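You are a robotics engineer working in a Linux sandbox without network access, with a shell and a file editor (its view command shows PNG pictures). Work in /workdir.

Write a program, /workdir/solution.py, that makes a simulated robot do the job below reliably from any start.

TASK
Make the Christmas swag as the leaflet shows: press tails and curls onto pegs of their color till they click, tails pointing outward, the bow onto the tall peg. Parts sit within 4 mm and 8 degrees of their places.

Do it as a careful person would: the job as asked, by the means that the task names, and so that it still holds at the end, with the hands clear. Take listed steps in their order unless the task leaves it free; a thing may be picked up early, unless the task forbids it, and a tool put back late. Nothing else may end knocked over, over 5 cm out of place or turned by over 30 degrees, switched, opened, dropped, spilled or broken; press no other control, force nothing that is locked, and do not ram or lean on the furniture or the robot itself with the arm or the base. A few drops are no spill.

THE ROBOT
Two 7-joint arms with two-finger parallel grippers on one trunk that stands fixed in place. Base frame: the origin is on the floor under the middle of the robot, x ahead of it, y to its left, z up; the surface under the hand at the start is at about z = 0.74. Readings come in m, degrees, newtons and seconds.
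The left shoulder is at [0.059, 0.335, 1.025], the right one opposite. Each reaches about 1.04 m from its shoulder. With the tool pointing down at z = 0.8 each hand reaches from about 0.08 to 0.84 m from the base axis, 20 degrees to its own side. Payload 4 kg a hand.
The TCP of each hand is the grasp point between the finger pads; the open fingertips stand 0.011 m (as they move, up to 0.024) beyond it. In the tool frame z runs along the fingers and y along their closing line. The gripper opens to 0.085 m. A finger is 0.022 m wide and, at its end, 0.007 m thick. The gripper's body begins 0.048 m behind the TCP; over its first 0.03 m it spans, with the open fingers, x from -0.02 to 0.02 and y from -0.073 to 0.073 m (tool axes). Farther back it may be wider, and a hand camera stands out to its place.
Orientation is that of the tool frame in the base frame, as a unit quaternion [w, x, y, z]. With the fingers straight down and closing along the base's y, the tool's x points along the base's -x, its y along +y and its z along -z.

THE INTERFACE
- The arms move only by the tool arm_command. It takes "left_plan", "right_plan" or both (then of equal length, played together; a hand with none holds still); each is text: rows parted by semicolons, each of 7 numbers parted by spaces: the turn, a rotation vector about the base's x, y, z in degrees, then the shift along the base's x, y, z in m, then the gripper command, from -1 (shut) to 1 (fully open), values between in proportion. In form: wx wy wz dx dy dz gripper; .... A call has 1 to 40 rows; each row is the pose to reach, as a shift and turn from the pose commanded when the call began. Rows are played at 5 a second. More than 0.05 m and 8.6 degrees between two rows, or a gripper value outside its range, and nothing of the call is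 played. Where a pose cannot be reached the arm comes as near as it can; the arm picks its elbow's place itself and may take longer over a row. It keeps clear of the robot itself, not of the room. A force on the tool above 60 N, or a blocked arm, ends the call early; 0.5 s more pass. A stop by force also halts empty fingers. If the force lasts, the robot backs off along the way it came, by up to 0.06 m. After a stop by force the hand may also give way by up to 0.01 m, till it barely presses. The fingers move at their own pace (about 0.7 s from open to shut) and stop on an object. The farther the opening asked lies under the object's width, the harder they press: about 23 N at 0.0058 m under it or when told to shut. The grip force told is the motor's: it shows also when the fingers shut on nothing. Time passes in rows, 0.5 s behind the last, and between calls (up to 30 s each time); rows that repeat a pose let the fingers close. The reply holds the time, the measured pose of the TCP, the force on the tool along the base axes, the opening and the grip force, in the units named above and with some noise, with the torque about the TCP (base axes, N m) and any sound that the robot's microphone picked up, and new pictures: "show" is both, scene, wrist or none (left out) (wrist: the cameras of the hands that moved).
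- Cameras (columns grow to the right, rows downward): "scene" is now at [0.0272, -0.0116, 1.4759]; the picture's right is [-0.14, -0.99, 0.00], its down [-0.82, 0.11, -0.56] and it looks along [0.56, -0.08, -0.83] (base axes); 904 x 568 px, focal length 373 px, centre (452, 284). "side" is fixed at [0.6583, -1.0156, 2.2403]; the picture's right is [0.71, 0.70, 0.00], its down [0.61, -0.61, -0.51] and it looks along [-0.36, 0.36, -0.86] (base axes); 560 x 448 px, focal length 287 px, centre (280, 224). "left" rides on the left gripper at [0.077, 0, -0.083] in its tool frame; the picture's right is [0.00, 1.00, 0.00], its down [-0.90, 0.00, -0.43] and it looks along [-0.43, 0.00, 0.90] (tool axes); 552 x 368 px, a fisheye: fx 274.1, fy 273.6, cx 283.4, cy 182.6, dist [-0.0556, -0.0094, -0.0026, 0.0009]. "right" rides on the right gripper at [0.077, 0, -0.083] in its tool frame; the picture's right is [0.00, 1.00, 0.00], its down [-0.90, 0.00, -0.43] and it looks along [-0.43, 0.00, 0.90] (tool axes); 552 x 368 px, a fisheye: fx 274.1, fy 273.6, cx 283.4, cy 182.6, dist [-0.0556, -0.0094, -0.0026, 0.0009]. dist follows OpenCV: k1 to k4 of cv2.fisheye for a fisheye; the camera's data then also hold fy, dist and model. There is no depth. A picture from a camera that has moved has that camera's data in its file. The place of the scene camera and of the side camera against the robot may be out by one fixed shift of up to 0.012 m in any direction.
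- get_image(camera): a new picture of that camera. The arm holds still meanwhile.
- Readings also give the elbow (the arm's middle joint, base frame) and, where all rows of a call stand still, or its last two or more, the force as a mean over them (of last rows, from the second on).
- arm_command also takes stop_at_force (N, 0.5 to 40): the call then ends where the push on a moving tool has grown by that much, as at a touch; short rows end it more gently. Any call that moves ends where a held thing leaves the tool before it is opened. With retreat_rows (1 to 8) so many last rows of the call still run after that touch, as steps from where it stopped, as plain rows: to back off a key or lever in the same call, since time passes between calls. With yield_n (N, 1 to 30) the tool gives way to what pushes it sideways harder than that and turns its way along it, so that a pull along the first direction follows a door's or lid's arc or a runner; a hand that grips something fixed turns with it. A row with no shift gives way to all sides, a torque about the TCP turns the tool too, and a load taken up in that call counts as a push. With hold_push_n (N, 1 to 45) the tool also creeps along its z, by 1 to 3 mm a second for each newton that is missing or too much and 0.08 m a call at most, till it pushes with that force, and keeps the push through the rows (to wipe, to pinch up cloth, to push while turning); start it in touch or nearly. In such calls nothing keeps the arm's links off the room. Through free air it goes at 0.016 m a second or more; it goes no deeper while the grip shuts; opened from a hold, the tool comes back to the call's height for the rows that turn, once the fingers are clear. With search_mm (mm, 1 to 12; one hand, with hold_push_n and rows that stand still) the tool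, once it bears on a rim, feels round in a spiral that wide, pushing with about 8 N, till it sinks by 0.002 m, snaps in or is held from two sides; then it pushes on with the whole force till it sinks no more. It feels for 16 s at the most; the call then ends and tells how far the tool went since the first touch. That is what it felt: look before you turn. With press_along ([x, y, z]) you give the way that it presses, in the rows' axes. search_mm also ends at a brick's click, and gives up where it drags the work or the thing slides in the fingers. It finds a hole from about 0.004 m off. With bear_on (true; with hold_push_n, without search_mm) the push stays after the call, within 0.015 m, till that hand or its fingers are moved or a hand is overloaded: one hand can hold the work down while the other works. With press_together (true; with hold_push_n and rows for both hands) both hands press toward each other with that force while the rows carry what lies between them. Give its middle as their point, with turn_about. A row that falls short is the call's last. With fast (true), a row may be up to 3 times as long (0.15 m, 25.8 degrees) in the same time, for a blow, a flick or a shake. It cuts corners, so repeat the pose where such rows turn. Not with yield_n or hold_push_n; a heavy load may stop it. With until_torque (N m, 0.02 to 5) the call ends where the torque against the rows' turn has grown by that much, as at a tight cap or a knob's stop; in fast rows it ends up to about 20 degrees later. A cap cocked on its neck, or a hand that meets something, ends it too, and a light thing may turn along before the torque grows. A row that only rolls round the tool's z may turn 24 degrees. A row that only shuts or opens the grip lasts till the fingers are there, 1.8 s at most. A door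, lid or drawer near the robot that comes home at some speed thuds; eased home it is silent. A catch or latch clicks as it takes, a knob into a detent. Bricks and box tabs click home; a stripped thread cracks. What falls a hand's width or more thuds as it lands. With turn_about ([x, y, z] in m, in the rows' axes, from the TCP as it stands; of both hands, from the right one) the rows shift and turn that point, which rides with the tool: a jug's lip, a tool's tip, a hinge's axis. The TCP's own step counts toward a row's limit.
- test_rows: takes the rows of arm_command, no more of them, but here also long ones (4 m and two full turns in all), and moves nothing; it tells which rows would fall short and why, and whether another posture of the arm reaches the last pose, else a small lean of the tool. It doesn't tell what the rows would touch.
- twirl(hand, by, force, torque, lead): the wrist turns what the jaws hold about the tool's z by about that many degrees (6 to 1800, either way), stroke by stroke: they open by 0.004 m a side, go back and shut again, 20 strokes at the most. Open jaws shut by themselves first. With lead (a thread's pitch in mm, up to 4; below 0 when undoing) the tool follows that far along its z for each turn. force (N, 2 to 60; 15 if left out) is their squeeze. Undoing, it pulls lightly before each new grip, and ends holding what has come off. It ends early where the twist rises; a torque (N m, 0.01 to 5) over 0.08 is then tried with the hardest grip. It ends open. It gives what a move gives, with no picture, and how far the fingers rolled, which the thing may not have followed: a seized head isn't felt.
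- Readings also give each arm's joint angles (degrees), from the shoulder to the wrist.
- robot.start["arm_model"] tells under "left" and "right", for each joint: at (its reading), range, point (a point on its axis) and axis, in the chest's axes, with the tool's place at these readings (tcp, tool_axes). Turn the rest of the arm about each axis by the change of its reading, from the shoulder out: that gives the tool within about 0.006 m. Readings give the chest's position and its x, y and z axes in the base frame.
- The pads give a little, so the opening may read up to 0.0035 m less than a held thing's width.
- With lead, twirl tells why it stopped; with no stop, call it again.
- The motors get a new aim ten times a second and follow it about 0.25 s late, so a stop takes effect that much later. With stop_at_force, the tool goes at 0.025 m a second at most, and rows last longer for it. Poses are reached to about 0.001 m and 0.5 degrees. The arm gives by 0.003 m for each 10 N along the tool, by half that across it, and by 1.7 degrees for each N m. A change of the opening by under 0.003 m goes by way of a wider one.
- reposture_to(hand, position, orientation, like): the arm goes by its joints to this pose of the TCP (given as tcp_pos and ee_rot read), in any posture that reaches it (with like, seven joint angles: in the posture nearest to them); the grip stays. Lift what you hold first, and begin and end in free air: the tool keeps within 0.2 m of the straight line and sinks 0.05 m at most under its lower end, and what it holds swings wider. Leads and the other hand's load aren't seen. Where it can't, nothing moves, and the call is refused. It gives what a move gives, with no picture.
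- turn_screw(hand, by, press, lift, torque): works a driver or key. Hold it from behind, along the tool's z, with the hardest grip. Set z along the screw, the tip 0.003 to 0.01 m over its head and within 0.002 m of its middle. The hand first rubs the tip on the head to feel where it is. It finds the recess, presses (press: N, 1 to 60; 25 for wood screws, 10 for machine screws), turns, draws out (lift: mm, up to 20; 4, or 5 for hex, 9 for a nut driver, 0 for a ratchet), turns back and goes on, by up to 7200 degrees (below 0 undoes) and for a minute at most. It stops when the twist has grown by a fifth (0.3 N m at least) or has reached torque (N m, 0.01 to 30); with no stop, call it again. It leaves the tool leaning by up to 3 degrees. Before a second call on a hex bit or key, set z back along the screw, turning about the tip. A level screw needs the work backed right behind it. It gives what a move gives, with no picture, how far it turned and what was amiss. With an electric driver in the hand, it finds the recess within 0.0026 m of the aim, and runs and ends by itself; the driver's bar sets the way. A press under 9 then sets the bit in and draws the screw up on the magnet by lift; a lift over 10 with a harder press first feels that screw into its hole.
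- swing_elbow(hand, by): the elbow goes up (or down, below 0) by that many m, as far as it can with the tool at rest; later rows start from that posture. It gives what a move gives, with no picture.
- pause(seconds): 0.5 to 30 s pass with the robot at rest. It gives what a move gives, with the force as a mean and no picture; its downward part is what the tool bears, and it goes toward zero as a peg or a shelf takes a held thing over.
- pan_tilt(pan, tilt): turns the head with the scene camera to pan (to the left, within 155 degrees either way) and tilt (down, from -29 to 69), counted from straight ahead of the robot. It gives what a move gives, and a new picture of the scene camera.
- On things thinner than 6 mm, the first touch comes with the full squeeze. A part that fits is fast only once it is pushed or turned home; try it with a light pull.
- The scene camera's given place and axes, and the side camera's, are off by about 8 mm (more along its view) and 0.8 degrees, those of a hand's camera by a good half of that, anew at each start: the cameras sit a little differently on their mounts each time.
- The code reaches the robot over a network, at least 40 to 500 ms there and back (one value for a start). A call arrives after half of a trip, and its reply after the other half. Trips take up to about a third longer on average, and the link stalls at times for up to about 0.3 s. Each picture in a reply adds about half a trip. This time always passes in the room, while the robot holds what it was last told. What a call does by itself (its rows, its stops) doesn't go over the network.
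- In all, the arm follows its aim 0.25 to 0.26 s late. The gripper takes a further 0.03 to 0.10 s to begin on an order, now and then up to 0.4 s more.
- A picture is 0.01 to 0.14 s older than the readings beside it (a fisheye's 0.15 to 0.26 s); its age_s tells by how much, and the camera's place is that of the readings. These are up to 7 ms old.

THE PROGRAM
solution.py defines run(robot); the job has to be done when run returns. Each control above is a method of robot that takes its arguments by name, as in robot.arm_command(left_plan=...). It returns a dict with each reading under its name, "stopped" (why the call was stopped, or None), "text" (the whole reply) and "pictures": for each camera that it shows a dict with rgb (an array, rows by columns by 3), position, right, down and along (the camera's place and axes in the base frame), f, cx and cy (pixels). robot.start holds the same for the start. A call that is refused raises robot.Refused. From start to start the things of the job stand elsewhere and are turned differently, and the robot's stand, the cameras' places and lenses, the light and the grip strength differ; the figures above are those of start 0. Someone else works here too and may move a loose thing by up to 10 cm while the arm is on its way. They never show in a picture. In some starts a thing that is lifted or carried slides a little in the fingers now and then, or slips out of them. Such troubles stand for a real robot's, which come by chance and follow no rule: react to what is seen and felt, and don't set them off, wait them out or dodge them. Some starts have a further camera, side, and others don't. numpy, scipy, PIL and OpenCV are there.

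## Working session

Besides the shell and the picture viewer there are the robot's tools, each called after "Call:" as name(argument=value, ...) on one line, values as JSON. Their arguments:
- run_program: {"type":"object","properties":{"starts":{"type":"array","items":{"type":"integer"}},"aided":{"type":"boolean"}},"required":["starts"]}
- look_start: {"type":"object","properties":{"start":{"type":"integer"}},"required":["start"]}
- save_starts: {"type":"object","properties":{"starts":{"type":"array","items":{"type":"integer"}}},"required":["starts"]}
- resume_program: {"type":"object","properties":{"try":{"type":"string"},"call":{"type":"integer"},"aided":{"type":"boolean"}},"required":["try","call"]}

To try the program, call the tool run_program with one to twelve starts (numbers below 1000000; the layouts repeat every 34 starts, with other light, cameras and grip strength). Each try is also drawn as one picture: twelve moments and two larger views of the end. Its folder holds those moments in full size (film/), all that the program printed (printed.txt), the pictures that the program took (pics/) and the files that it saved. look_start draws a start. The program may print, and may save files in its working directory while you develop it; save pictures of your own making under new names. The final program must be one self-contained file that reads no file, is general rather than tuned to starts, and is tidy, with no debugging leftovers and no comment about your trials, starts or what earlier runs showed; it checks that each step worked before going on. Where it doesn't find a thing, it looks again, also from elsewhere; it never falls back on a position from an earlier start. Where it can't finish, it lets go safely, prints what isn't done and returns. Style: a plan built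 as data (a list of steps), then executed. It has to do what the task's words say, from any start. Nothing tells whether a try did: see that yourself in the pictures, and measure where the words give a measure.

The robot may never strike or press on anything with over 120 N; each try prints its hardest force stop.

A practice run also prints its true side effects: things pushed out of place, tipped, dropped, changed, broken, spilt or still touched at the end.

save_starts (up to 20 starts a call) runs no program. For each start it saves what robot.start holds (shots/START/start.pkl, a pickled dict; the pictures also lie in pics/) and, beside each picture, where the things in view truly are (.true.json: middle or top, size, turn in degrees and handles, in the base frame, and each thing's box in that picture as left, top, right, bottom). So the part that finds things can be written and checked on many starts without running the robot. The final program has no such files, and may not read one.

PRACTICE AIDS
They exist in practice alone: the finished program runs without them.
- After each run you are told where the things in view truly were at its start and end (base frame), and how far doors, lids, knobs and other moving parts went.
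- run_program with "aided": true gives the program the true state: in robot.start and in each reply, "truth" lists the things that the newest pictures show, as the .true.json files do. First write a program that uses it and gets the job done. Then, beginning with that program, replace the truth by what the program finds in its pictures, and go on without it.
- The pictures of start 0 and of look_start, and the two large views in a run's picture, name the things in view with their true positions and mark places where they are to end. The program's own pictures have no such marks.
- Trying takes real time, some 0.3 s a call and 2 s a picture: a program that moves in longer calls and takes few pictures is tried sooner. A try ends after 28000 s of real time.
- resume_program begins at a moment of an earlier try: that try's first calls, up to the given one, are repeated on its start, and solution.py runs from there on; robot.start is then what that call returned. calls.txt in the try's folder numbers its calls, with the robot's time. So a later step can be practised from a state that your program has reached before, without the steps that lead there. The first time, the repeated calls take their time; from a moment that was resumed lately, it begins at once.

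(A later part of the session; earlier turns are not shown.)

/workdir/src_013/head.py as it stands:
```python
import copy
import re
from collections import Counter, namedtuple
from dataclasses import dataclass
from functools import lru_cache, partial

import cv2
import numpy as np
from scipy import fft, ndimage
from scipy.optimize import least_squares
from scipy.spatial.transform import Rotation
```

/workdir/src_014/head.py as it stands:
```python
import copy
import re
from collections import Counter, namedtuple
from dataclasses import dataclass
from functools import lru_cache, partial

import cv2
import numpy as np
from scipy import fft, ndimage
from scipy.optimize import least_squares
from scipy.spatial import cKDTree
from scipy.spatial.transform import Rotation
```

```bash
cd /workdir && ls && wc -l src/* && cat src/head.py src/p0_maps.py src/p1_shapes.py
```

```text
ba.py
build.sh
cal0.pkl
cal10.pkl
cal2.py
cal8.pkl
cm.py
cm2.py
cm3.py
cm4.py
curlfit.pkl
curlq.npy
curls.pkl
d.sh
dist.pkl
ed.py
elbow.pkl
er.py
ex
fake.py
fitcurl.py
geo.py
gs.py
jl.py
lg.py
ly.py
ly2.py
lying.pkl
maps.pkl
mkascii.py
mkmaps.py
mont.py
ov.py
pf.py
pics
prof.py
pv.py
rows.pkl
runs
scene1.pkl
scenes.pkl
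scenes2.pkl
shots
solution.py
src
src_013
src_014
start0
sw.py
sweep.pkl
sweep.py
t1.py
t10.py
t11.py
t12.py
t13.py
t14.py
t15.py
t16.py
t17.py
t18.py
t2.py
t3.py
t4.py
t5.py
t6.py
t7.py
t8.py
t9.py
th.py
ti.py
tr.py
v
   157 src/dev.py
    14 src/head.py
   170 src/p0_maps.py
   261 src/p1_shapes.py
   360 src/p2_vision.py
   197 src/p3_arms.py
   531 src/p4_world.py
   430 src/p5_job.py
  2120 total
import copy
import re
from collections import Counter, namedtuple
from contextlib import suppress
from dataclasses import dataclass
from functools import lru_cache, partial

import cv2
import numpy as np
from scipy import fft, ndimage
from scipy.optimize import least_squares
from scipy.spatial import cKDTree
from scipy.spatial.transform import Rotation

DOTTED_MAP = """
....................................................
.......................r....r.......................
......................ggrrrggg......................
.....................gggggggrgg.....................
....................gggrrggrrrgg....................
...................gggrrgggrrrggg...................
..................ggggrrggggrrrggg..................
.................grrgrrggggggrrgrrgg................
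................rrrrggggggggggggrrrr................
...............rrrrggggggggggggggrrrr...............
.............grrrrrggggrrggrrggggrrrrrg.............
............ggrrrrggggrrrggrrrggggrrrrgg............
...........ggrrrrgggggrrrggrrrgggggrrrrgg...........
..........ggggggggrrggrrrggrrrggrrgggggggg..........
.........ggggggggrrrggrrrggrrrrgrrrrggggggg.........
........ggggggggrrrrggrrrggrrrggrrrrrggggggg........
.......ggggggggrrrrrggrrrgggrrggrrrrrgggggggg.......
......gggggggggrrrrrggrrggggrgggrrrrrggggggggg......
.....gggrrrrgggrrrrrggggggggggggrrrrrgggrrrrggg.....
.....grrrrrrggggrrrggggggggggggggrrrggggrrrrrrg.....
....ggrrrrrrggggggggggggggggggggggggggggrrrrrrrg....
....grrrrrrrggggggggggggggggggggggggggggrrrrrrrg....
...ggrrrrrrggggggggrggggggggggggrggggggggrrrrrrgg...
...ggrrrrrgggrggggrrrrggg..ggggrrrggggrgggrrrrrgg...
...ggggggggrrrrgggrrrrggg..gggrrrrgggrrrrggggggggg..
..ggggggggrrrrrggrrrrrggg..gggrrrrrggrrrrrgggggggg..
..ggggggggrrrrrrgrrrrrrgg..ggrrrrrrgrrrrrrrggggggg..
..gggggg.grrrrrrgrrrrrrgg...ggrrrrrgrrrrrrr.gggggg..
.............rrgggrrrrgg....ggrrrrgggrr.............
..............rgggrrrrgg.....grrrrgggr..............
...............ggggrrgg......ggrrgggg...............
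................gggggg........gggggg................
................gggggg........gggggg................
.................gggg..........gggg.................
..................ggg..........ggg..................
...................g............g...................
....................................................
....................................................
"""

STRIPED_MAP = """
....................................................
.......................r....w.......................
......................wwwrrwwr......................
.....................wwrwwwwwrr.....................
....................wwrrwwwrrwrr....................
...................wrrrwwwwrrwrrrr..................
..................wrrrrwrrwrrwrrrr..................
................rrrrrwwrrrwrrwrrrrww................
...............rrrrrwwrrrrwrrwrrrrww................
..............rrrrrwwrrrrrwrrwrrrrwww...............
.............rrrrwwrrrrrrwwrrwrrrrwwwww.............
............rrrwwwrrrrrrwwrrrwrrrrwwwwww............
...........rrwwwrrrrrrrwwwrrrwrrrrwwwwwww...........
..........wwwwwrrrrrrrwwwwrrrwrrrrwwwwwwwr..........
.........wwwrrrrrrrrwwwwwwrrrwrrrrwwwwwwrrr.........
........wwrrrrrrrrwwwwwwwwrrrwrrrwwwwwwwrrrr........
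.......rrrrrrrrrwwwwwwwwwrrrwwrrrwwwwwwwrrrrr.......
......rrrrrrrrrwwwwwwwwwwrrrwwrrrwwwwwwwrrrrrr......
.....rrrrrrrrwwwwwwwwwwwwrrrwwrrrwwwwwwrrrrrrrr.....
.....rrrrrwwwwwwwwwwwwwwwrrrwrrrrwwwwwwrrrrrrrw.....
....rrrrwwwwwwwwwwwwwwwrrwwwwrrrrwwwwwrrrrrrrwww....
....rrwwwwwwwwwwwwwwrrrrrwwwwrrrrwwwwwrrrrrrrwww....
...rrwwwwwwwwwrrrrrrrrrrrwwwwrrrwwwwwrrrrrrrwwwrr...
...wwwwwwwwwrrrrrrrrrrrrr..wrrrrwwwwwrrrrrrwwwwrr...
...wwwwwwwwrrrrrrrrrrrrrr..rrrrrwwwwrrrrrrwwwwrrrr..
..wwwwwwwrrrrrrrrrrrrrrrr..rrrrrwwwwrrrrrwwwwrrrrr..
..wwwwwrrrrrrrrrrrrrrrrrw..rrrrwwwwwrrrrwwwwrrrrrr..
..wwwwrrrrrrwwrrrrrrrrrrw...rrrwwwwwrrrwwww.rrrrrr..
.............wwwwwwwwwww....rrrwwwwwrrr.............
..............wwwwwwwwww.....rrwwwwrrr..............
...............rrrrrwrw......rrwwwwrr...............
................rrrrrr........rwwwwr................
................rrrrrr........wwwwwr................
.................rrrr..........wwww.................
..................rrr..........www..................
...................r............w...................
....................................................
....................................................
"""

BOW_MAP = """
....................ttt......rrr....................
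.................ttttttt....rrrrrrr.................
...............ttttttttt....rrrrrrrll...............
.............ttttttttttt....rrrrrrlllll.............
............tdtttttttttt....rrrrrrllllll............
..........tttttttttttttt....rrrrrlllllllll..........
.........ttttttttttttttt....rrrrrllllllllll.........
........tttttttttttttttt....rrrrllllllllllrr........
.......tttttttttttttttttWWWWrrrrlllllllllrrrr.......
......ttttttttttttttLLWWWWWWWWWWlllllllllrrrrr......
.....ttttttttttttttLLWWWWWWWWWWLLlllllllrrrrrrr.....
......tttttttttttttLWWWWWWWWWWLLLllllllrrrrrrr......
.......ttttttttttttWWWWWWWWWWLLLLrllllrrrrrrr.......
........tttttttttttWWWWWWWWWLLLWWrrllrrrrrrr........
..........ttttttttttWWWWWWWLLLWRllllrrrrrr..........
...........tttttttttWWWWWLLLWRRRlllrrrrrr...........
..www.......tdttttttWWWWLLLWRRRllllrrrrr.......rrw..
.wwwwwrr.....ttttttttWWWLLWRRWLlllrrrrr.....rrrrrrw.
.wwwwwwwrr.....ttttttWWLLWRRLLLllrrrr.....rrrrrrrrr.
.wwwwwwwwrDDWWD.ttttttWLWRRLLLrlrrrr.WDWDWrrrwwrrrr.
.wwwwwwwwwDDDDDDDtttttLLRRLLWWrrrrrDDDDWDDDwwwwwrrr.
wrwwwwwwwDDDDDDDDDDttttWRRLWWrrrrDDDDDDWDDDwwwwwwrrw
wrrwwwwwwDDDDDDDDDDDDWWWRRRRRWWWDDDDDDDDDDDwwwwwwwww
wrrrwwwwwDDDDDDDDDDDDWWRRRRRWWWWDDDDDDDDDDDwwrrrwwww
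wrrrrrrrWDDDDDDDDDDDDRRRRRRWWWWWDDDDDDDDDDDDrrrrrrww
wrrrrrrrDDDDDDDDDDDDDRRRRWWWWWWWDDDDDDDDDDDDrrrrrrrw
wwrrrrrrDDDDDDDDDDDDDRRRWWWWWWWWDDDDDDDDDDDDrrrrrrrw
wwwrrrrrDDDDDDDDDDDDDRRWWWWWWWWWDDDDDDDDDDDDrrrrrrrw
wwwwrrrwwDDDDDDDDDDDDRWWWWWWWWRDDDDDDDDDDDDwwwwwrrrw
wrwwwwwwwDDDDDDDDDDDDWWWWWWWWRRDDDDDDDDDDDDwwwwwwrrw
wrrwwwwwwDDDDDDDDDDrgggWWLWRWttttDDDDDDDDDDwwwwwwwrw
.rrrwwwwrrDDDDDDDrrrrgWWLLRRLLtttttDDDDDDDDwwwwwwww.
.rrrrrrrrrWDWDW.grrrrrLLLRRWLLtttttt.DDWDDrwwwwwwww.
.wrrrrrrrr.....ggrrrrLLLRRWLLWWtttttt.....rrwwwwwww.
.wrrrrrr.....ggggrrgrLWRRRLLLWWtttttttt.....rrwwwww.
..wrr.......gggggggggRRRWLLLWWWWtttttttt.......www..
...........gggggggggRRRWLLLWWWWWttttttttt...........
..........grrggggrrRRWLLLLWWWWWWttttttdttt..........
........grrrrrgggrrRWLLLWWWWWWWWWttttttttttt........
.......ggrrrrrggrrrWLLLWWWWWWWWWWtttttttttttt.......
......gggrrrrrgggrrLLLWWWWWWWWWWLttttttttttttt......
.....ggggrrrrggggggLLWWWWWWWWWWLLtttttttttttttt.....
......ggggrrggggggggWWWWWWWWWWLLtttttttttttttt......
.......gggggggggggggrrrrWWWWttttttttttttttttt.......
........gggggggggggrrrrr....tttttttttttttttt........
.........gggrrrggggrrrrg....tttttdttttttttt.........
..........grrrrrgggrrrrg....tttttdtttttttt..........
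............grrrgggrrrrg....tttttttttttt............
.............grrggggrrgg....ttttttttttt.............
...............ggggggggg....ttttttttt...............
.................ggggggg....ttttttt.................
....................ggg......ttt....................
"""

LEAFLET_MAP = """
__________________________________________
_aaffaaafafa_afaaaaafaaaaaaaaafaaaafaaaa__
__a________a______________________________
_f_____aaaafa______a_fa______a_aa______fa_
_f_____aafaaa_____akaaa_____afafa_____akf_
_a_____aa__a_____aaa_a_____aaa_aa____aafa_
__________________________________________
__________________________________________
____________ff___________a_______a________
_afaaa_______a___af____f_a_a_____aafafa___
_aaaffafaaa_aaaa__a__af_aaaf_fa_a_affffa__
_affafffffa_aaaaaaa___aa_aaaaa__aa_aaaaaa_
__aaffaaa__aaaaaafkaa__aafafa____aafafa___
_aaa________fkaaaaa____fa________aa_______
____________aa____________________________
a_________________________________________
afa___aaafaaa____aaaa__________aaaa_aaaaa_
afa____afmfka_____fkf__________aaaaaaaaaa_
afa____fakafa____aafa_____________________
a_________________________________________
aaaaa__________a_______a_________a________
affmkkkkk_____affaaaa__kfkff_____kff_a____
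afaffmfkkfa__afkkffffafkkmmkffa_afkkfka___
aaaaffaaffa__ffkmfkkkaffkkkffaaakkkkkkkka_
aaakkmmmmkf_aafkmkkfk__fffafa___akkmkkaa__
afakmkkkkffafffffffkf__aa_______akfkafa___
aaaffaaaaaaaafaaaaffk____________fa_______
aaaaffaafffaaaaaafkfk_____________________
afaafffafffa_aaaaafff_____________________
affaaaaaaaaaaaaaaaaaaaaaaaaaaaaaaaaaaaaaaa
"""

# Heights over the table, in m.
TABLE_Z = 0.74
TABLE_SIZE = np.array([0.70, 1.39])
WALL_GAP = 0.02
DISC_Z = 0.008
PIN_LENGTH = 0.011
LEAFLET_LEAN = 29.0
SEAT_Z = {"green": DISC_Z, "white": DISC_Z, "tan": DISC_Z, "red": DISC_Z, "tall": 0.036}

# The pegs in the frame's own axes (x runs to the tip), each with the heading that the leaflet
# gives the part on it.
Peg = namedtuple("Peg", "colour x y heading")
PEGS = [Peg(colour, x / 1000, y / 1000, heading) for colour, places in {
    "green": [(-170, 123.3, 80), (-170, -123.3, -80), (105, 58.6, 80), (105, -58.6, -80)],
    "white": [(-220, 0, 180), (-47, 94.4, 80), (-47, -94.4, -80), (220, 0, 0)],
    "tan": [(-55, 0, 0), (20, 0, 0), (95, 0, 0), (162, 0, 0)],
    "red": [(-85, 76, 0), (-85, -76, 0), (-15, 61, 0), (-15, -61, 0), (55, 56, 0), (55, -56, 0)],
    "tall": [(-160, 0, 0)],
}.items() for x, y, heading in places]
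PART_FOR = {"green": "dotted tail", "white": "striped tail", "tan": "jute curl", "red": "red curl", "tall": "bow"}

# Colours, as shares of the table's white.
PALETTE = {
    "r": (0.64, 0.16, 0.16), "d": (0.43, 0.09, 0.10), "w": (0.86, 0.81, 0.83),
    "g": (0.43, 0.49, 0.27), "l": (0.54, 0.66, 0.34), "t": (0.70, 0.58, 0.49),
    "_": (1.0, 1.0, 1.0), "a": (0.80, 0.80, 0.80), "k": (0.42, 0.40, 0.40),
    "f": (0.78, 0.58, 0.55), "m": (0.40, 0.24, 0.22),
    "j": (0.43, 0.30, 0.26), "p": (0.58, 0.35, 0.32), "s": (0.63, 0.51, 0.48), "b": (0.55, 0.44, 0.37),
    "e": (0.54, 0.19, 0.15), "o": (0.44, 0.30, 0.20), "i": (0.42, 0.27, 0.24), "v": (0.43, 0.37, 0.26),
}
PLASTIC = (0.13, 0.23, 0.16)
PEG_COLOURS = {"green": (0.45, 0.75, 0.22), "white": (1.0, 1.0, 1.0), "tan": (0.85, 0.65, 0.35),
               "red": (0.95, 0.18, 0.15), "tall": PLASTIC}


# ---------------------------------------------------------------- poses (4 x 4 matrices)

def shift(x=0.0, y=0.0, z=0.0):
    pose = np.eye(4)
    pose[:3, 3] = x, y, z
    return pose


def turn(x=0.0, y=0.0, z=0.0):
    """The turn by a rotation vector given in degrees."""
    pose = np.eye(4)
    pose[:3, :3] = cv2.Rodrigues(np.radians([x, y, z]))[0]
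    return pose


def carry(pose, points):
    return np.asarray(points) @ pose[:3, :3].T + pose[:3, 3]


def carry_each(poses, points):
    return (poses[:, :3, :3] @ points.T + poses[:, :3, 3:]).swapaxes(1, 2)


def unit(vectors):
    return vectors / (np.linalg.norm(vectors, axis=-1, keepdims=True) + 1e-12)


def angle_between(one, other):
    return np.degrees(np.arccos(np.clip((unit(one) * unit(other)).sum(-1), -1, 1)))


def heading(pose):
    return np.degrees(np.arctan2(pose[1, 0], pose[0, 0]))


def tilt(pose):
    return np.degrees(np.arccos(np.clip(pose[2, 2], -1, 1)))


def apart(one, other):
    return np.linalg.norm(one[:2, 3] - other[:2, 3])


def wrapped(angle, period=360):
    return (angle + period / 2) % period - period / 2


# ---------------------------------------------------------------- what the things look like

def span(low, high, step):
    return np.linspace(low, high, max(2, int(np.ceil(abs(high - low) / step)) + 1))


def grid(*axes):
    return np.stack(np.meshgrid(*axes, indexing="ij"), -1).reshape(-1, len(axes))


def lathe(profile, step):
    """Points on the surface of revolution through the (radius, height) pairs of profile."""
    rings = []
    for start, end in zip(profile, profile[1:]):
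        for radius, z in np.linspace(start, end, len(span(0, np.hypot(*np.subtract(end, start)), step))):
            angle = span(0, 2 * np.pi, step / max(radius, step))[:-1]
            rings.append(np.c_[radius * np.cos(angle), radius * np.sin(angle), np.full(len(angle), z)])
    return np.concatenate(rings)


def painted(points, colour):
    return np.c_[points, np.broadcast_to(colour, points.shape)]


def placed(look, pose):
    return np.c_[carry(pose, look[:, :3]), look[:, 3:]]


def letters(text):
    return np.array([list(row) for row in text.split()])


def nearest_of(mask):
    return tuple(ndimage.distance_transform_edt(~mask, return_distances=False, return_indices=True))


def sheet(cells, pitch, step):
    """Turn a letter map into flat points about its middle, with their colours."""
    filled = cells != "."
    colours = np.array([[PALETTE[c.lower()] for c in row] for row in cells[nearest_of(filled)]])
    middle = (np.array(cells.shape) - 1) / 2
    places = grid(*(span(-0.5, size - 0.5, step / pitch) for size in cells.shape))
    places = places[ndimage.map_coordinates(filled * 1.0, places.T, order=1, mode="grid-constant") > 0.45]
    colour = [ndimage.map_coordinates(colours[..., c], places.T, order=1, mode="nearest") for c in range(3)]
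    return (places - middle) * pitch, np.transpose(colour)


def tail_look(text, step):
    flat, colour = sheet(letters(text), 0.0025, step)
    flat[:, 0] += 0.0475
    arch = np.interp(np.hypot(*flat.T), [0.012, 0.035, 0.05, 0.065, 0.08, 0.1],
                     [0.028, 0.031, 0.029, 0.023, 0.014, 0.003])
    return np.concatenate([
        np.c_[flat, arch, colour],
        painted(lathe([(0, 0), (0.008, 0), (0.008, 0.02)], step), PLASTIC),
        painted(lathe([(0.0085, 0.02), (0.0085, 0.032), (0.007, 0.032)], step), (0.18, 0.36, 0.2)),
        painted(lathe([(0.0068, 0.033), (0.0068, 0.034), (0, 0.034)], step), (0.77, 0.22, 0.24))])


def curl_look(bands, inside, rims, step):
    """A round foot and four banded rolls that lean outward, two of them a little higher."""
    pieces = [painted(lathe([(0, 0), (0.017, 0), (0.017, 0.003), (0.0065, 0.003), (0.0065, 0.014)], step), PLASTIC)]
    for corner, top, rim in zip([(1, 1), (-1, 1), (-1, -1), (1, -1)], 2 * (0.0775, 0.069), 2 * rims):
        profile = [(0.006, 0.012), (0.012, 0.028), (0.0145, 0.048), (0.0155, top - 0.004)]
        wall = lathe(profile, step)
        band = np.int32(np.interp(wall[:, 2], [0.012, top - 0.004], [0, len(bands) - 0.01]))
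        roll = np.concatenate([painted(wall, np.array([PALETTE[c] for c in bands])[band]),
                               painted(lathe([(radius - 0.0025, z) for radius, z in profile], step), PALETTE[inside]),
                               painted(lathe([profile[-1], (0.0155, top), (0.0105, top)], step), PALETTE[rim])])
        slope = 0.0124 * np.array(corner) / (top - 0.008)
        roll[:, :3] += np.c_[np.outer(roll[:, 2] - 0.008, slope), -roll[:, :2] @ slope]
        pieces.append(roll)
    return np.concatenate(pieces)


def bow_look(step):
    """Capitals in the bow's map are the upper loops; the lower ones run on beneath them."""
    cells = letters(BOW_MAP)
    upper = np.char.isupper(cells)
    flat, colour = sheet(np.where(upper, cells[nearest_of(np.char.islower(cells))], cells), 0.003, step)
    lower = np.c_[flat, np.interp(np.hypot(*flat.T), [0, 0.055, 0.07, 0.08], [0.03, 0.042, 0.039, 0.03]), colour]
    flat, colour = sheet(np.where(upper, cells, "."), 0.003, step)
    z = np.interp(np.hypot(*flat.T), [0.015, 0.04, 0.055], [0.06, 0.073, 0.066])
    knot = (abs(flat[:, 0]) < 0.011) & (abs(flat[:, 1]) < 0.015)
    z[knot] = 0.076 + 0.013 * np.sqrt(1 - (flat[knot, 0] / 0.0115) ** 2)
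    return np.concatenate([lower, np.c_[flat, z, colour]])


def leaflet_look(step):
    """The printed face; the origin is the middle of its lower edge."""
    flat, colour = sheet(letters(LEAFLET_MAP), 0.01, step)
    face = np.c_[np.zeros(len(flat)), -flat[:, 1], 0.15 - flat[:, 0]]
    return np.c_[carry(turn(y=LEAFLET_LEAN), face), colour]


def frame_outline(step, margin=0.0):
    flat = grid(span(-0.236 - margin, 0.243 + margin, step), span(-0.152 - margin, 0.152 + margin, step))
    return flat[abs(flat[:, 1]) < margin + np.interp(flat[:, 0], [-0.236, 0.243], [0.152, 0.034])]


def peg_look(colour, step):
    seat = SEAT_Z[colour]
    post = [(0.006, DISC_Z), (0.006, seat - 0.003), (0.009, seat - 0.003), (0.009, seat), (0.003, seat)]
    return np.concatenate([
        painted(lathe([(0.013, DISC_Z - 0.003), (0.013, DISC_Z), (0.0109, DISC_Z)], step), PLASTIC),
        painted(lathe([(0.0102, DISC_Z), (0.003, DISC_Z)] + (post if seat > DISC_Z else []), step),
                PEG_COLOURS[colour]),
        painted(lathe([(0.0023, seat), (0.0023, seat + PIN_LENGTH), (0, seat + PIN_LENGTH)], step), PALETTE["w"])])


def seat_of(peg):
    """The pose, in the frame's axes, of a part that sits on this peg."""
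    return shift(peg.x, peg.y, SEAT_Z[peg.colour]) @ turn(z=peg.heading)


def cap_look(colour, step):
    """What shows where a peg is when a tail sits on it."""
    look = look_of(PART_FOR[colour], step)
    return placed(look[np.hypot(look[:, 0], look[:, 1]) < 0.016], shift(z=DISC_Z))


def frame_look(filled, step):
    flat = frame_outline(step)
    pieces = [painted(np.c_[flat, np.full(len(flat), 0.002)], PALETTE["f"])]
    pieces += [peg_look(peg.colour, step) + (peg.x, peg.y, 0, 0, 0, 0) for peg in PEGS]
    return np.concatenate(pieces + [placed(look_of(PART_FOR[peg.colour], step), seat_of(peg)) for peg in filled])


@lru_cache(None)
def look_of(name, step):
    """A thing's surface as rows of x, y, z, red, green, blue, about step apart.

    The frame goes by the tuple of its pegs that already bear a part.
    """
    if isinstance(name, tuple):
        return frame_look(name, step)
    if name in PEG_COLOURS:
        return peg_look(name, step)
    return {"dotted tail": partial(tail_look, DOTTED_MAP),
            "striped tail": partial(tail_look, STRIPED_MAP),
            "jute curl": partial(curl_look, "jjjjjjjppsp", "j", "bb"),
            "red curl": partial(curl_look, "eeeooeeeooe", "i", "ev"),
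            "green cap": partial(cap_look, "green"), "white cap": partial(cap_look, "white"),
            "bow": bow_look, "leaflet": leaflet_look}[name](step)


# ---------------------------------------------------------------- the room that things take up

def drums(*sizes):
    """Points on upright drums, each given as (x, y, radius, bottom, top)."""
    return np.concatenate([lathe([(0, low), (radius, low), (radius, top), (0, top)], 0.0014) + (x, y, 0)
                           for x, y, radius, low, top in sizes])


def leaflet_bulk():
    flat = grid(span(-0.004, 0.19, 0.0014), span(-0.212, 0.212, 0.0014))
    return np.c_[flat, np.clip((flat[:, 0] + 0.004) / np.tan(np.radians(LEAFLET_LEAN)), 0, 0.265)]


def leaflet_tiles():
    """The corners of small pieces that make up the leaflet's face."""
    return [carry(turn(y=LEAFLET_LEAN), grid([0], [y, y + 0.054], [z, z + 0.062]))
            for y, z in grid(np.arange(-4, 4) * 0.054, np.arange(5) * 0.062 - 0.005)]


def frame_bulk():
    flat = frame_outline(0.0014)
    return np.concatenate([np.c_[flat, np.full(len(flat), DISC_Z)], drums((-0.24, 0, 0.02, 0, DISC_Z))])


LEAFLET_BULK, LEAFLET_TILES, FRAME_BULK = leaflet_bulk(), leaflet_tiles(), frame_bulk()
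PIN_BULK = drums((0, 0, 0.006, 0, PIN_LENGTH))
PEG_ROOM = drums((0, 0, 0.045, 0, PIN_LENGTH))
TAIL_BULK = drums((0, 0, 0.009, 0, 0.034),
                  *[(x, side * y, radius, low, top) for side in (1, -1) for x, y, radius, low, top in
                    ((0.022, 0.009, 0.01, 0.015, 0.032), (0.04, 0.02, 0.018, 0.015, 0.032),
                     (0.058, 0.04, 0.019, 0.004, 0.026), (0.074, 0.018, 0.017, 0.002, 0.023))])
CURL_BULK = drums((0, 0, 0.017, 0, 0.014), (0, 0, 0.026, 0.014, 0.078))
BOW_BULK = drums((0, 0, 0.016, 0, 0.093), (0, 0, 0.077, 0.008, 0.048), (0, 0, 0.055, 0.048, 0.074))
```

```bash
cd /workdir && cat src/p2_vision.py
```

```text
# ---------------------------------------------------------------- pictures

def hand_boxes(opening):
    """The hand as boxes in tool axes: (x from, x to, y from, y to, z from, z to)."""
    pad, tip = opening / 2, 0.024 - 0.013 * (opening / 0.085) ** 2
    finger = [(0.011, pad, pad + 0.007, tip - 0.018, tip),
              (0.011, pad, pad + 0.011, tip - 0.031, tip - 0.018),
              (0.014, pad, pad + 0.016, tip - 0.040, tip - 0.031),
              (0.014, pad, pad + 0.024, tip - 0.050, tip - 0.040),
              (0.019, 0.6 * pad + 0.0035, pad + 0.032, -0.05, tip - 0.050),
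              (0.020, 0, max(pad + 0.032, 0.06), -0.09, -0.05)]
    boxes = [(-x, x, side * y0, side * y1, z0, z1) for x, y0, y1, z0, z1 in finger for side in (1, -1)]
    return boxes + [(-0.034, 0.034, -0.04, 0.04, -0.095, -0.075)]


WRIST_BOXES = [(0.055, 0.1, -0.016, 0.016, -0.125, -0.078), (-0.06, 0.06, -0.03, 0.03, -0.145, -0.105),
               (0.03, 0.072, -0.047, 0.047, -0.185, -0.14), (-0.042, 0.042, -0.042, 0.042, -0.36, -0.09)]


def box_points(box, step):
    axes = [span(box[k], box[k + 1], step) for k in (0, 2, 4)]
    return np.concatenate([grid(*(a[[0, -1]] if k == face else a for k, a in enumerate(axes)))
                           for face in range(3)])


def features(rgb):
    """Brightness and two colour contrasts, all zero on the bare table."""
    level = np.maximum(rgb.mean(-1), 0) + 0.12
    return np.stack([0.35 * np.log(level / 1.12), 0.7 * (rgb[..., 0] - rgb[..., 1]) / level,
                     0.7 * (rgb[..., 1] - rgb[..., 2]) / level], -1)


class View:
    """One picture with its camera. A hand's view also has the tool's pose and the hand, as clouds of points."""

    def __init__(self, picture):
        self.given = np.eye(4)
        self.given[:3] = np.transpose([picture[key] for key in ("right", "down", "along", "position")])
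        self.pose = self.given
        self.focal = np.array([picture["f"], picture.get("fy", picture["f"])])
        self.centre = np.array([picture["cx"], picture["cy"]])
        self.lens = picture["dist"] if picture.get("model") == "fisheye" else None
        self.tool, self.hidden = None, []
        self.raw = np.float32(picture["rgb"])

    @property
    def eye(self):
        return self.pose[:3, 3]

    def mask(self):
        """Mark the pixels that neither the lens's rim nor the hidden clouds of points cover."""
        clear = np.ones(self.raw.shape[:2], np.uint8)
        if self.lens is not None:
            rows, columns = np.indices(clear.shape)
            clear[np.hypot(columns - self.centre[0], rows - self.centre[1]) > 0.95 * self.focal[0]] = 0
        for points in self.hidden:
            cv2.fillConvexPoly(clear, cv2.convexHull(np.int32(np.round(self.project(points)))), 0)
        self.clear = np.float32(cv2.erode(clear, np.ones((5, 5), np.uint8), borderValue=0))
        self.blurred = {}

    def mounted(self, mount, table):
        """Apply the correction of the camera's mount, mask the hand and balance on the table's white."""
        self.pose = self.given @ mount
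        self.mask()
        top = grid(span(*table[:, 0], 0.006), span(*table[:, 1], 0.006), [TABLE_Z])
        pixels = self.project(top)
        colours = self.lookup(self.raw, pixels[self.seen(pixels)])
        if len(colours) < 100:
            colours = self.raw.reshape(-1, 3)
        paleness = colours.min(1)
        self.rgb = self.raw / np.float32(np.median(colours[paleness >= np.percentile(paleness, 70)], 0) + 1)
        self.backdrop = np.ones_like(self.rgb)
        return self

    def raster(self, points, cell, corner, size):
        """For each cell of a raster over the picture, the foremost point near it and how many cells away that is."""
        cells = np.int32(np.round((self.project(points) - corner) / cell))
        order = np.argsort(-np.linalg.norm(points - self.eye, axis=1))
        order = order[((cells[order] >= 0) & (cells[order] < size)).all(1)]
        front = np.full(size, -1)
        front[tuple(cells[order].T)] = order
        gap, nearest = ndimage.distance_transform_edt(front < 0, return_indices=True)
        return front[tuple(nearest)], gap

    def against(self, look, table):
        """The same view, in which only that counts which is over the table and differs from the known look."""
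        cell = max(1.0, 0.0035 * self.focal[0] / max(self.eye[2] - TABLE_Z - 0.05, 0.08))
        size = np.int32(np.divide(self.raw.shape[1::-1], cell)) + 2
        front, gap = self.raster(look[:, :3], cell, 0, size)
        rays = self.rays(cell * np.stack(np.indices(size), -1))
        ground = self.eye[:2] + rays[..., :2] * (self.eye[2] - TABLE_Z) / np.maximum(-rays[..., 2:], 1e-3)
        known = np.dstack([np.where(ndimage.binary_closing(gap == 0)[..., None], look[front, 3:], 1.0),
                           ((ground > table[0] + 0.006) & (ground < table[1] - 0.006)).all(-1)])
        known = cv2.warpAffine(np.float32(known).swapaxes(0, 1), cell * np.eye(2, 3), self.raw.shape[1::-1])
        view = copy.copy(self)
        view.backdrop, view.blurred = np.where(known[..., 3:] > 0.99, known[..., :3], self.rgb), {}
        return view

    def without(self, clouds):
        """The same view with these clouds of points masked as well."""
        view = copy.copy(self)
        view.hidden = self.hidden + clouds
        view.mask()
        return view

    def bent(self, angle):
        k, square = self.lens, angle * angle
        return 1 + square * (k[0] + square * (k[1] + square * (k[2] + square * k[3])))

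    def project(self, points, pose=None):
        pose = self.pose if pose is None else pose
        x, y, z = pose[:3, :3].T @ np.reshape(points, (-1, 3)).T - (pose[:3, 3] @ pose[:3, :3])[:, None]
        if self.lens is None:
            scale = 1 / np.maximum(z, 1e-3)
        else:
            radius = np.sqrt(x * x + y * y) + 1e-9
            angle = np.minimum(np.arctan2(radius, z), 1.4)
            scale = angle * self.bent(angle) / radius
        pixels = [across * scale * focal + centre for across, focal, centre in zip((x, y), self.focal, self.centre)]
        return np.stack(pixels, -1).reshape(*np.shape(points)[:-1], 2)

    def rays(self, pixels):
        flat = (pixels - self.centre) / self.focal
        reach = np.hypot(flat[..., 0], flat[..., 1]) + 1e-9
        angle = np.arctan(reach)
        if self.lens is not None:
            for _ in range(8):
                angle = reach / self.bent(np.minimum(angle, 1.4))
        local = np.concatenate([flat * (np.sin(angle) / reach)[..., None], np.cos(angle)[..., None]], -1)
        return local @ self.pose[:3, :3].T

    @staticmethod
    def lookup(image, pixels):
        flat = np.float32(pixels).reshape(-1, 2)
        padded = np.resize(flat, (len(flat) // 512 + 1, 512, 2))
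        values = cv2.remap(image, padded, None, cv2.INTER_LINEAR)
        return values.reshape(-1, *image.shape[2:])[:len(flat)].reshape(*pixels.shape[:-1], *image.shape[2:])

    def seen(self, pixels):
        return self.lookup(self.clear, pixels) > 0.99

    def slant(self, points):
        """How far from straight down the camera looks at these points, in degrees."""
        away = points - self.eye
        return np.degrees(np.arctan2(np.hypot(away[..., 0], away[..., 1]), -away[..., 2]))

    def feature_image(self, blur):
        """The picture's features less the backdrop's, after a blur (in pixels) that takes nothing from the hand."""
        blur = max(0.5, round(blur * 2) / 2)
        if blur not in self.blurred:
            share = cv2.GaussianBlur(self.clear, (0, 0), blur)[..., None] + 1e-3
            shown, known = (features(cv2.GaussianBlur(image * self.clear[..., None], (0, 0), blur) / share)
                            for image in (self.rgb, self.backdrop))
            self.blurred[blur] = shown - known
        return self.blurred[blur]


# ---------------------------------------------------------------- matching looks to pictures

def standardised(samples):
    samples = samples - np.einsum("npc->nc", samples)[:, None] / samples.shape[1]
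    return samples / (np.sqrt(np.einsum("npc,npc->n", samples, samples) / samples[0].size)[:, None, None] + 1e-6)


class Template:
    """How a thing at a pose should appear in one view, kept as points that ride with the thing."""

    def __init__(self, name, pose, view, blur, margin=None):
        grain = 0.0007 if blur < 0.001 else 0.0013 if blur < 0.003 else 0.0025
        look = look_of(name, grain)
        points = carry(pose, look[:, :3])
        depth = np.linalg.norm(points - view.eye, axis=1)
        pixels_per_m = view.focal[0] / np.median(depth)
        cell = max(1.0, 1.4 * grain * pixels_per_m)
        self.view, self.blur = view, blur * pixels_per_m
        margin = (0.002 + 2 * blur if margin is None else margin) * pixels_per_m / cell
        pixels = view.project(points).clip(-100, np.add(view.raw.shape[1::-1], 100))
        corner = pixels.min(0) - (margin + 3) * cell
        size = np.int32((pixels.max(0) - corner) / cell + margin) + 4
        front, gap = view.raster(points, cell, corner, size)
        behind = view.lookup(view.backdrop, (corner + cell * np.stack(np.indices(size), -1))
                             .clip(0, np.subtract(view.raw.shape[1::-1], 1)))
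        before = np.where(ndimage.binary_closing(gap == 0)[..., None], look[front, 3:], behind)
        shown, known = (features(cv2.GaussianBlur(np.float32(image), (0, 0), np.hypot(self.blur, 0.7) / cell))
                        for image in (before, behind))
        kept = np.argwhere(gap <= margin)
        kept = kept[::1 + len(kept) // (3000 if blur < 0.0015 else 1000)]
        rays = view.rays(kept * cell + corner)
        self.points = carry(np.linalg.inv(pose), view.eye + rays * depth[front[tuple(kept.T)], None])
        self.expected = (shown - known)[tuple(kept.T)]

    def as_seen(self, pose):
        """Expect from now on just what the picture shows of the thing at this pose."""
        found, seen = self.observed(carry(pose, self.points))
        self.points, self.expected = self.points[seen], found[seen]
        return self

    def observed(self, points):
        pixels = self.view.project(points)
        return self.view.lookup(self.view.feature_image(self.blur), pixels), self.view.seen(pixels)

    def scores(self, poses):
        """How well picture and template agree at each pose (1 at best), and the share that is in sight."""
        found, seen = self.observed(carry_each(poses, self.points))
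        weight = seen[..., None] / (seen.sum(1)[:, None, None] + 1e-6)
        found_mean, own_mean = (weight * found).sum(1), (weight * self.expected).sum(1)
        found, own = found - found_mean[:, None], self.expected - own_mean[:, None]
        spread = (weight * (found ** 2 + own ** 2)).sum((1, 2)) + 0.5 * ((found_mean - own_mean) ** 2).sum(1)
        return 2 * (weight * found * own).sum((1, 2)) / (spread + 1e-6), seen.mean(1)

    def misfits(self, poses):
        """For each pose, the differences between picture and template where the first pose leaves it in sight."""
        used = self.observed(carry(poses[0], self.points))[1]
        if used.sum() < 30:
            return np.empty((len(poses), 0, 3))
        pixels = self.view.project(carry_each(poses, self.points[used]))
        found = self.view.lookup(self.view.feature_image(self.blur), pixels)
        return standardised(found) - standardised(self.expected[None, used])


def on_table(pose):
    """The ways in which a thing can move on the table: x and y in mm, the turn in degrees."""
    place = shift(*pose[:3, 3])
    return lambda v: shift(v[0] / 1000, v[1] / 1000) @ place @ turn(z=v[2]) @ np.linalg.inv(place) @ pose


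def in_space(pose):
    """All the ways in which a thing can move: shifts in mm, and turns in degrees about a point inside it."""
    place = shift(*carry(pose, (0.01, 0, 0.035)))
    return lambda v: shift(*v[:3] / 1000) @ place @ turn(*v[3:]) @ np.linalg.inv(place) @ pose


def in_fingers(pose):
    """The ways in which a thing can slide between the pads: along the tool's x and z in mm, tilt and turn."""
    return lambda v: shift(v[0] / 1000, 0, v[1] / 1000) @ turn(y=v[2]) @ pose @ turn(z=v[3])


def align(templates, moved, stiffness, rounds=8):
    """The values for which the pose moved(values) makes the templates fit their pictures best.

    The stiffness holds each value to zero where the pictures say little about it.
    """
    values, probes = np.zeros(len(stiffness)), 0.5 * np.eye(len(stiffness))
    for _ in range(rounds):
        poses = np.array([moved(trial) for trial in [values, *(values + probes), *(values - probes)]])
        error, *others = np.concatenate([template.misfits(poses) for template in templates], 1)
        weight = 1 / np.sqrt(1 + (error ** 2).sum(1, keepdims=True) / 2)
        slopes = (np.subtract(others[:len(values)], others[len(values):]) * weight).reshape(len(values), -1)
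        step = -np.linalg.solve(slopes @ slopes.T + np.diag(stiffness),
                                slopes @ (error * weight).ravel() + stiffness * values)
        values = values + np.clip(1.3 * step, -5, 5)
        if abs(step).max() < 0.1:
            break
    return values


def settle(name, pose, views, blurs, margin=None, free=False):
    """Refine a thing's pose, on the table or free in space, coarse to fine. Returns pose, score and share in sight."""
    for blur in blurs:
        templates = [Template(name, pose, view, blur, margin) for view in views]
        moved = in_space(pose) if free else on_table(pose)
        pose = moved(align(templates, moved, [0.05] * (6 if free else 3)))
    scores, shares = np.transpose([np.ravel(t.scores(pose[None])) for t in templates])
    return pose, scores @ shares / (shares.sum() + 1e-6), shares.max()


def locate_peg(view, name, expected):
    """Where this view shows the foot of a peg that is expected at about that pose, or None."""
    pose = expected
    for blur in (0.002, 0.0007):
        template = Template(name, pose, view, blur, margin=0.0)
        pose = shift(*align([template], lambda v: shift(*v / 1000) @ pose, [0.05] * 2) / 1000) @ pose
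    return pose[:3, 3] if template.scores(pose[None])[0][0] > 0.5 and apart(pose, expected) < 0.012 else None


class Finder:
    """Searches a top view made from a picture for one look, at all places and headings."""

    def __init__(self, name, rest, cell=0.004, size=128, headings=range(0, 360, 10)):
        self.name, self.rest, self.cell, self.size, self.headings = name, rest, cell, size, list(headings)
        look = placed(look_of(name, 0.0013), rest)
        look = look[np.argsort(look[:, 2])]
        above = np.ones((2 * size, 2 * size, 3), np.float32)
        above[tuple(np.int32(2 * look[:, :2] / cell + size + 0.5).T)] = look[:, 3:]
        own = features(cv2.GaussianBlur(above, (0, 0), 1.7))
        own = np.dstack([own, ndimage.binary_dilation(above.min(2) < 0.95, iterations=4)]).astype(np.float32)
        turned = []
        for angle in self.headings:
            warp = cv2.getRotationMatrix2D((size, size), angle, 0.5) - [[0, 0, size // 2], [0, 0, size // 2]]
            turned.append(cv2.warpAffine(own, warp, (size, size)))
        self.spectra = np.conj(fft.rfft2(np.fft.ifftshift(turned, (1, 2)), axes=(1, 2)))
        self.energy, self.height = (turned[0][..., :3] ** 2).sum(), TABLE_Z + np.median(look[:, 2])

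    def candidates(self, view, middle, table, least):
        """The poses round middle at which the match peaks above least, best first."""
        offsets = (np.arange(self.size) - self.size // 2) * self.cell
        places = grid(middle[0] + offsets, middle[1] + offsets, [self.height]).reshape(self.size, self.size, 3)
        pixels = view.project(places)
        beyond = view.eye + (places - view.eye) * (TABLE_Z - view.eye[2]) / (self.height - view.eye[2])
        seen = view.seen(pixels)
        inside = seen & ((beyond[..., :2] > table[0]) & (beyond[..., :2] < table[1])).all(-1)
        found = view.lookup(view.feature_image(0.9 * self.cell * view.focal[0] / (view.eye[2] - self.height)), pixels)
        light = ndimage.grey_closing(np.where(inside, found[..., 0], -0.3), size=int(0.1 / self.cell))
        found[..., 0] -= np.maximum(ndimage.uniform_filter(light, 9), -0.25)
        found *= np.where(inside | seen & (np.hypot(found[..., 1], found[..., 2]) > 0.12), 1, 0)[..., None]
        spectrum = fft.rfft2(np.float32(np.dstack([found, (found ** 2).sum(-1)])), axes=(0, 1)) * self.spectra
        score = 2 * fft.irfft2(spectrum[..., :3].sum(-1)) / (fft.irfft2(spectrum[..., 3]) + self.energy)
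        best = score.max(0)
        peaks = np.argwhere((best == ndimage.maximum_filter(best, 9)) & (best > least))
        return [shift(*places[i, j, :2], TABLE_Z) @ turn(z=self.headings[score[:, i, j].argmax()]) @ self.rest
                for i, j in sorted(peaks, key=lambda peak: -best[tuple(peak)])]


def find_table(views, fronts, rights):
    """The table's corners, from the steps in brightness at its front and right edges."""
    def best_edge(places, along, axes):
        points = grid(places, along, [TABLE_Z])[:, axes].reshape(len(places), len(along), 3)
        inward = np.array([0.006, 0, 0])[axes]
        steps = 0
        for view in views:
            light = np.log(view.raw.mean(-1) + 10)
            inner, outer = view.project(points + inward), view.project(points - inward)
            step = np.clip(view.lookup(light, inner) - view.lookup(light, outer), 0, 0.7)
            steps = steps + (step * (view.seen(inner) & view.seen(outer))).sum(1)
        return places[ndimage.gaussian_filter1d(steps, 3).argmax()]

    front = best_edge(span(*fronts, 0.002), span(rights[0], rights[1] + 1, 0.004), [0, 1, 2])
    right = best_edge(span(*rights, 0.002), span(front, front + TABLE_SIZE[0], 0.004), [1, 0, 2])
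    return np.array([front, right]) + [[0, 0], TABLE_SIZE]


def find_leaflet(view, table):
    """The leaflet stands at the back of the table and faces the robot. Returns its pose and score."""
    x, y = table[1, 0] - 0.23, table[:, 1].mean()
    template = Template("leaflet", shift(x, y, TABLE_Z), view, 0.012, margin=0.0)
    poses = np.array([shift(x + dx, y + dy, TABLE_Z) @ turn(z=angle) for dx, dy, angle in
                      grid(span(-0.075, 0.075, 0.015), span(-0.21, 0.21, 0.015), span(-12, 12, 6))])
    best = np.concatenate([template.scores(some)[0] for some in np.array_split(poses, 10)]).argmax()
    return settle("leaflet", poses[best], [view], (0.008, 0.004), margin=0.0)[:2]


def find_frame(view, filled, table):
    """The pose and score of the frame, with the parts that it bears."""
    finder = Finder(filled, np.eye(4), cell=0.008, size=144, headings=range(0, 360, 6))
    poses = finder.candidates(view, table.mean(0), table, 0.1)[:2]
    fits = [settle(filled, pose @ turn(z=flip), [view], (0.008, 0.004))[:2] for pose in poses for flip in (0, 180)]
    return max(fits, key=lambda fit: fit[1], default=(None, 0))


def fit_mount(sights, frame):
    """The camera's mount and the frame's pose that best explain sights: (view, point of the frame, pixel)."""
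    moved = on_table(frame)

    def misfit(values):
        mount, pose = shift(*values[:3] / 1000) @ turn(*values[3:6]), moved(values[6:])
        return np.concatenate([view.project(carry(pose, point), view.given @ mount) - pixel
                               for view, point, pixel in sights])

    fit = least_squares(misfit, np.zeros(9), loss="soft_l1", f_scale=0.5)
    return shift(*fit.x[:3] / 1000) @ turn(*fit.x[3:6]), moved(fit.x[6:]), np.sqrt(np.mean(fit.fun ** 2))
```

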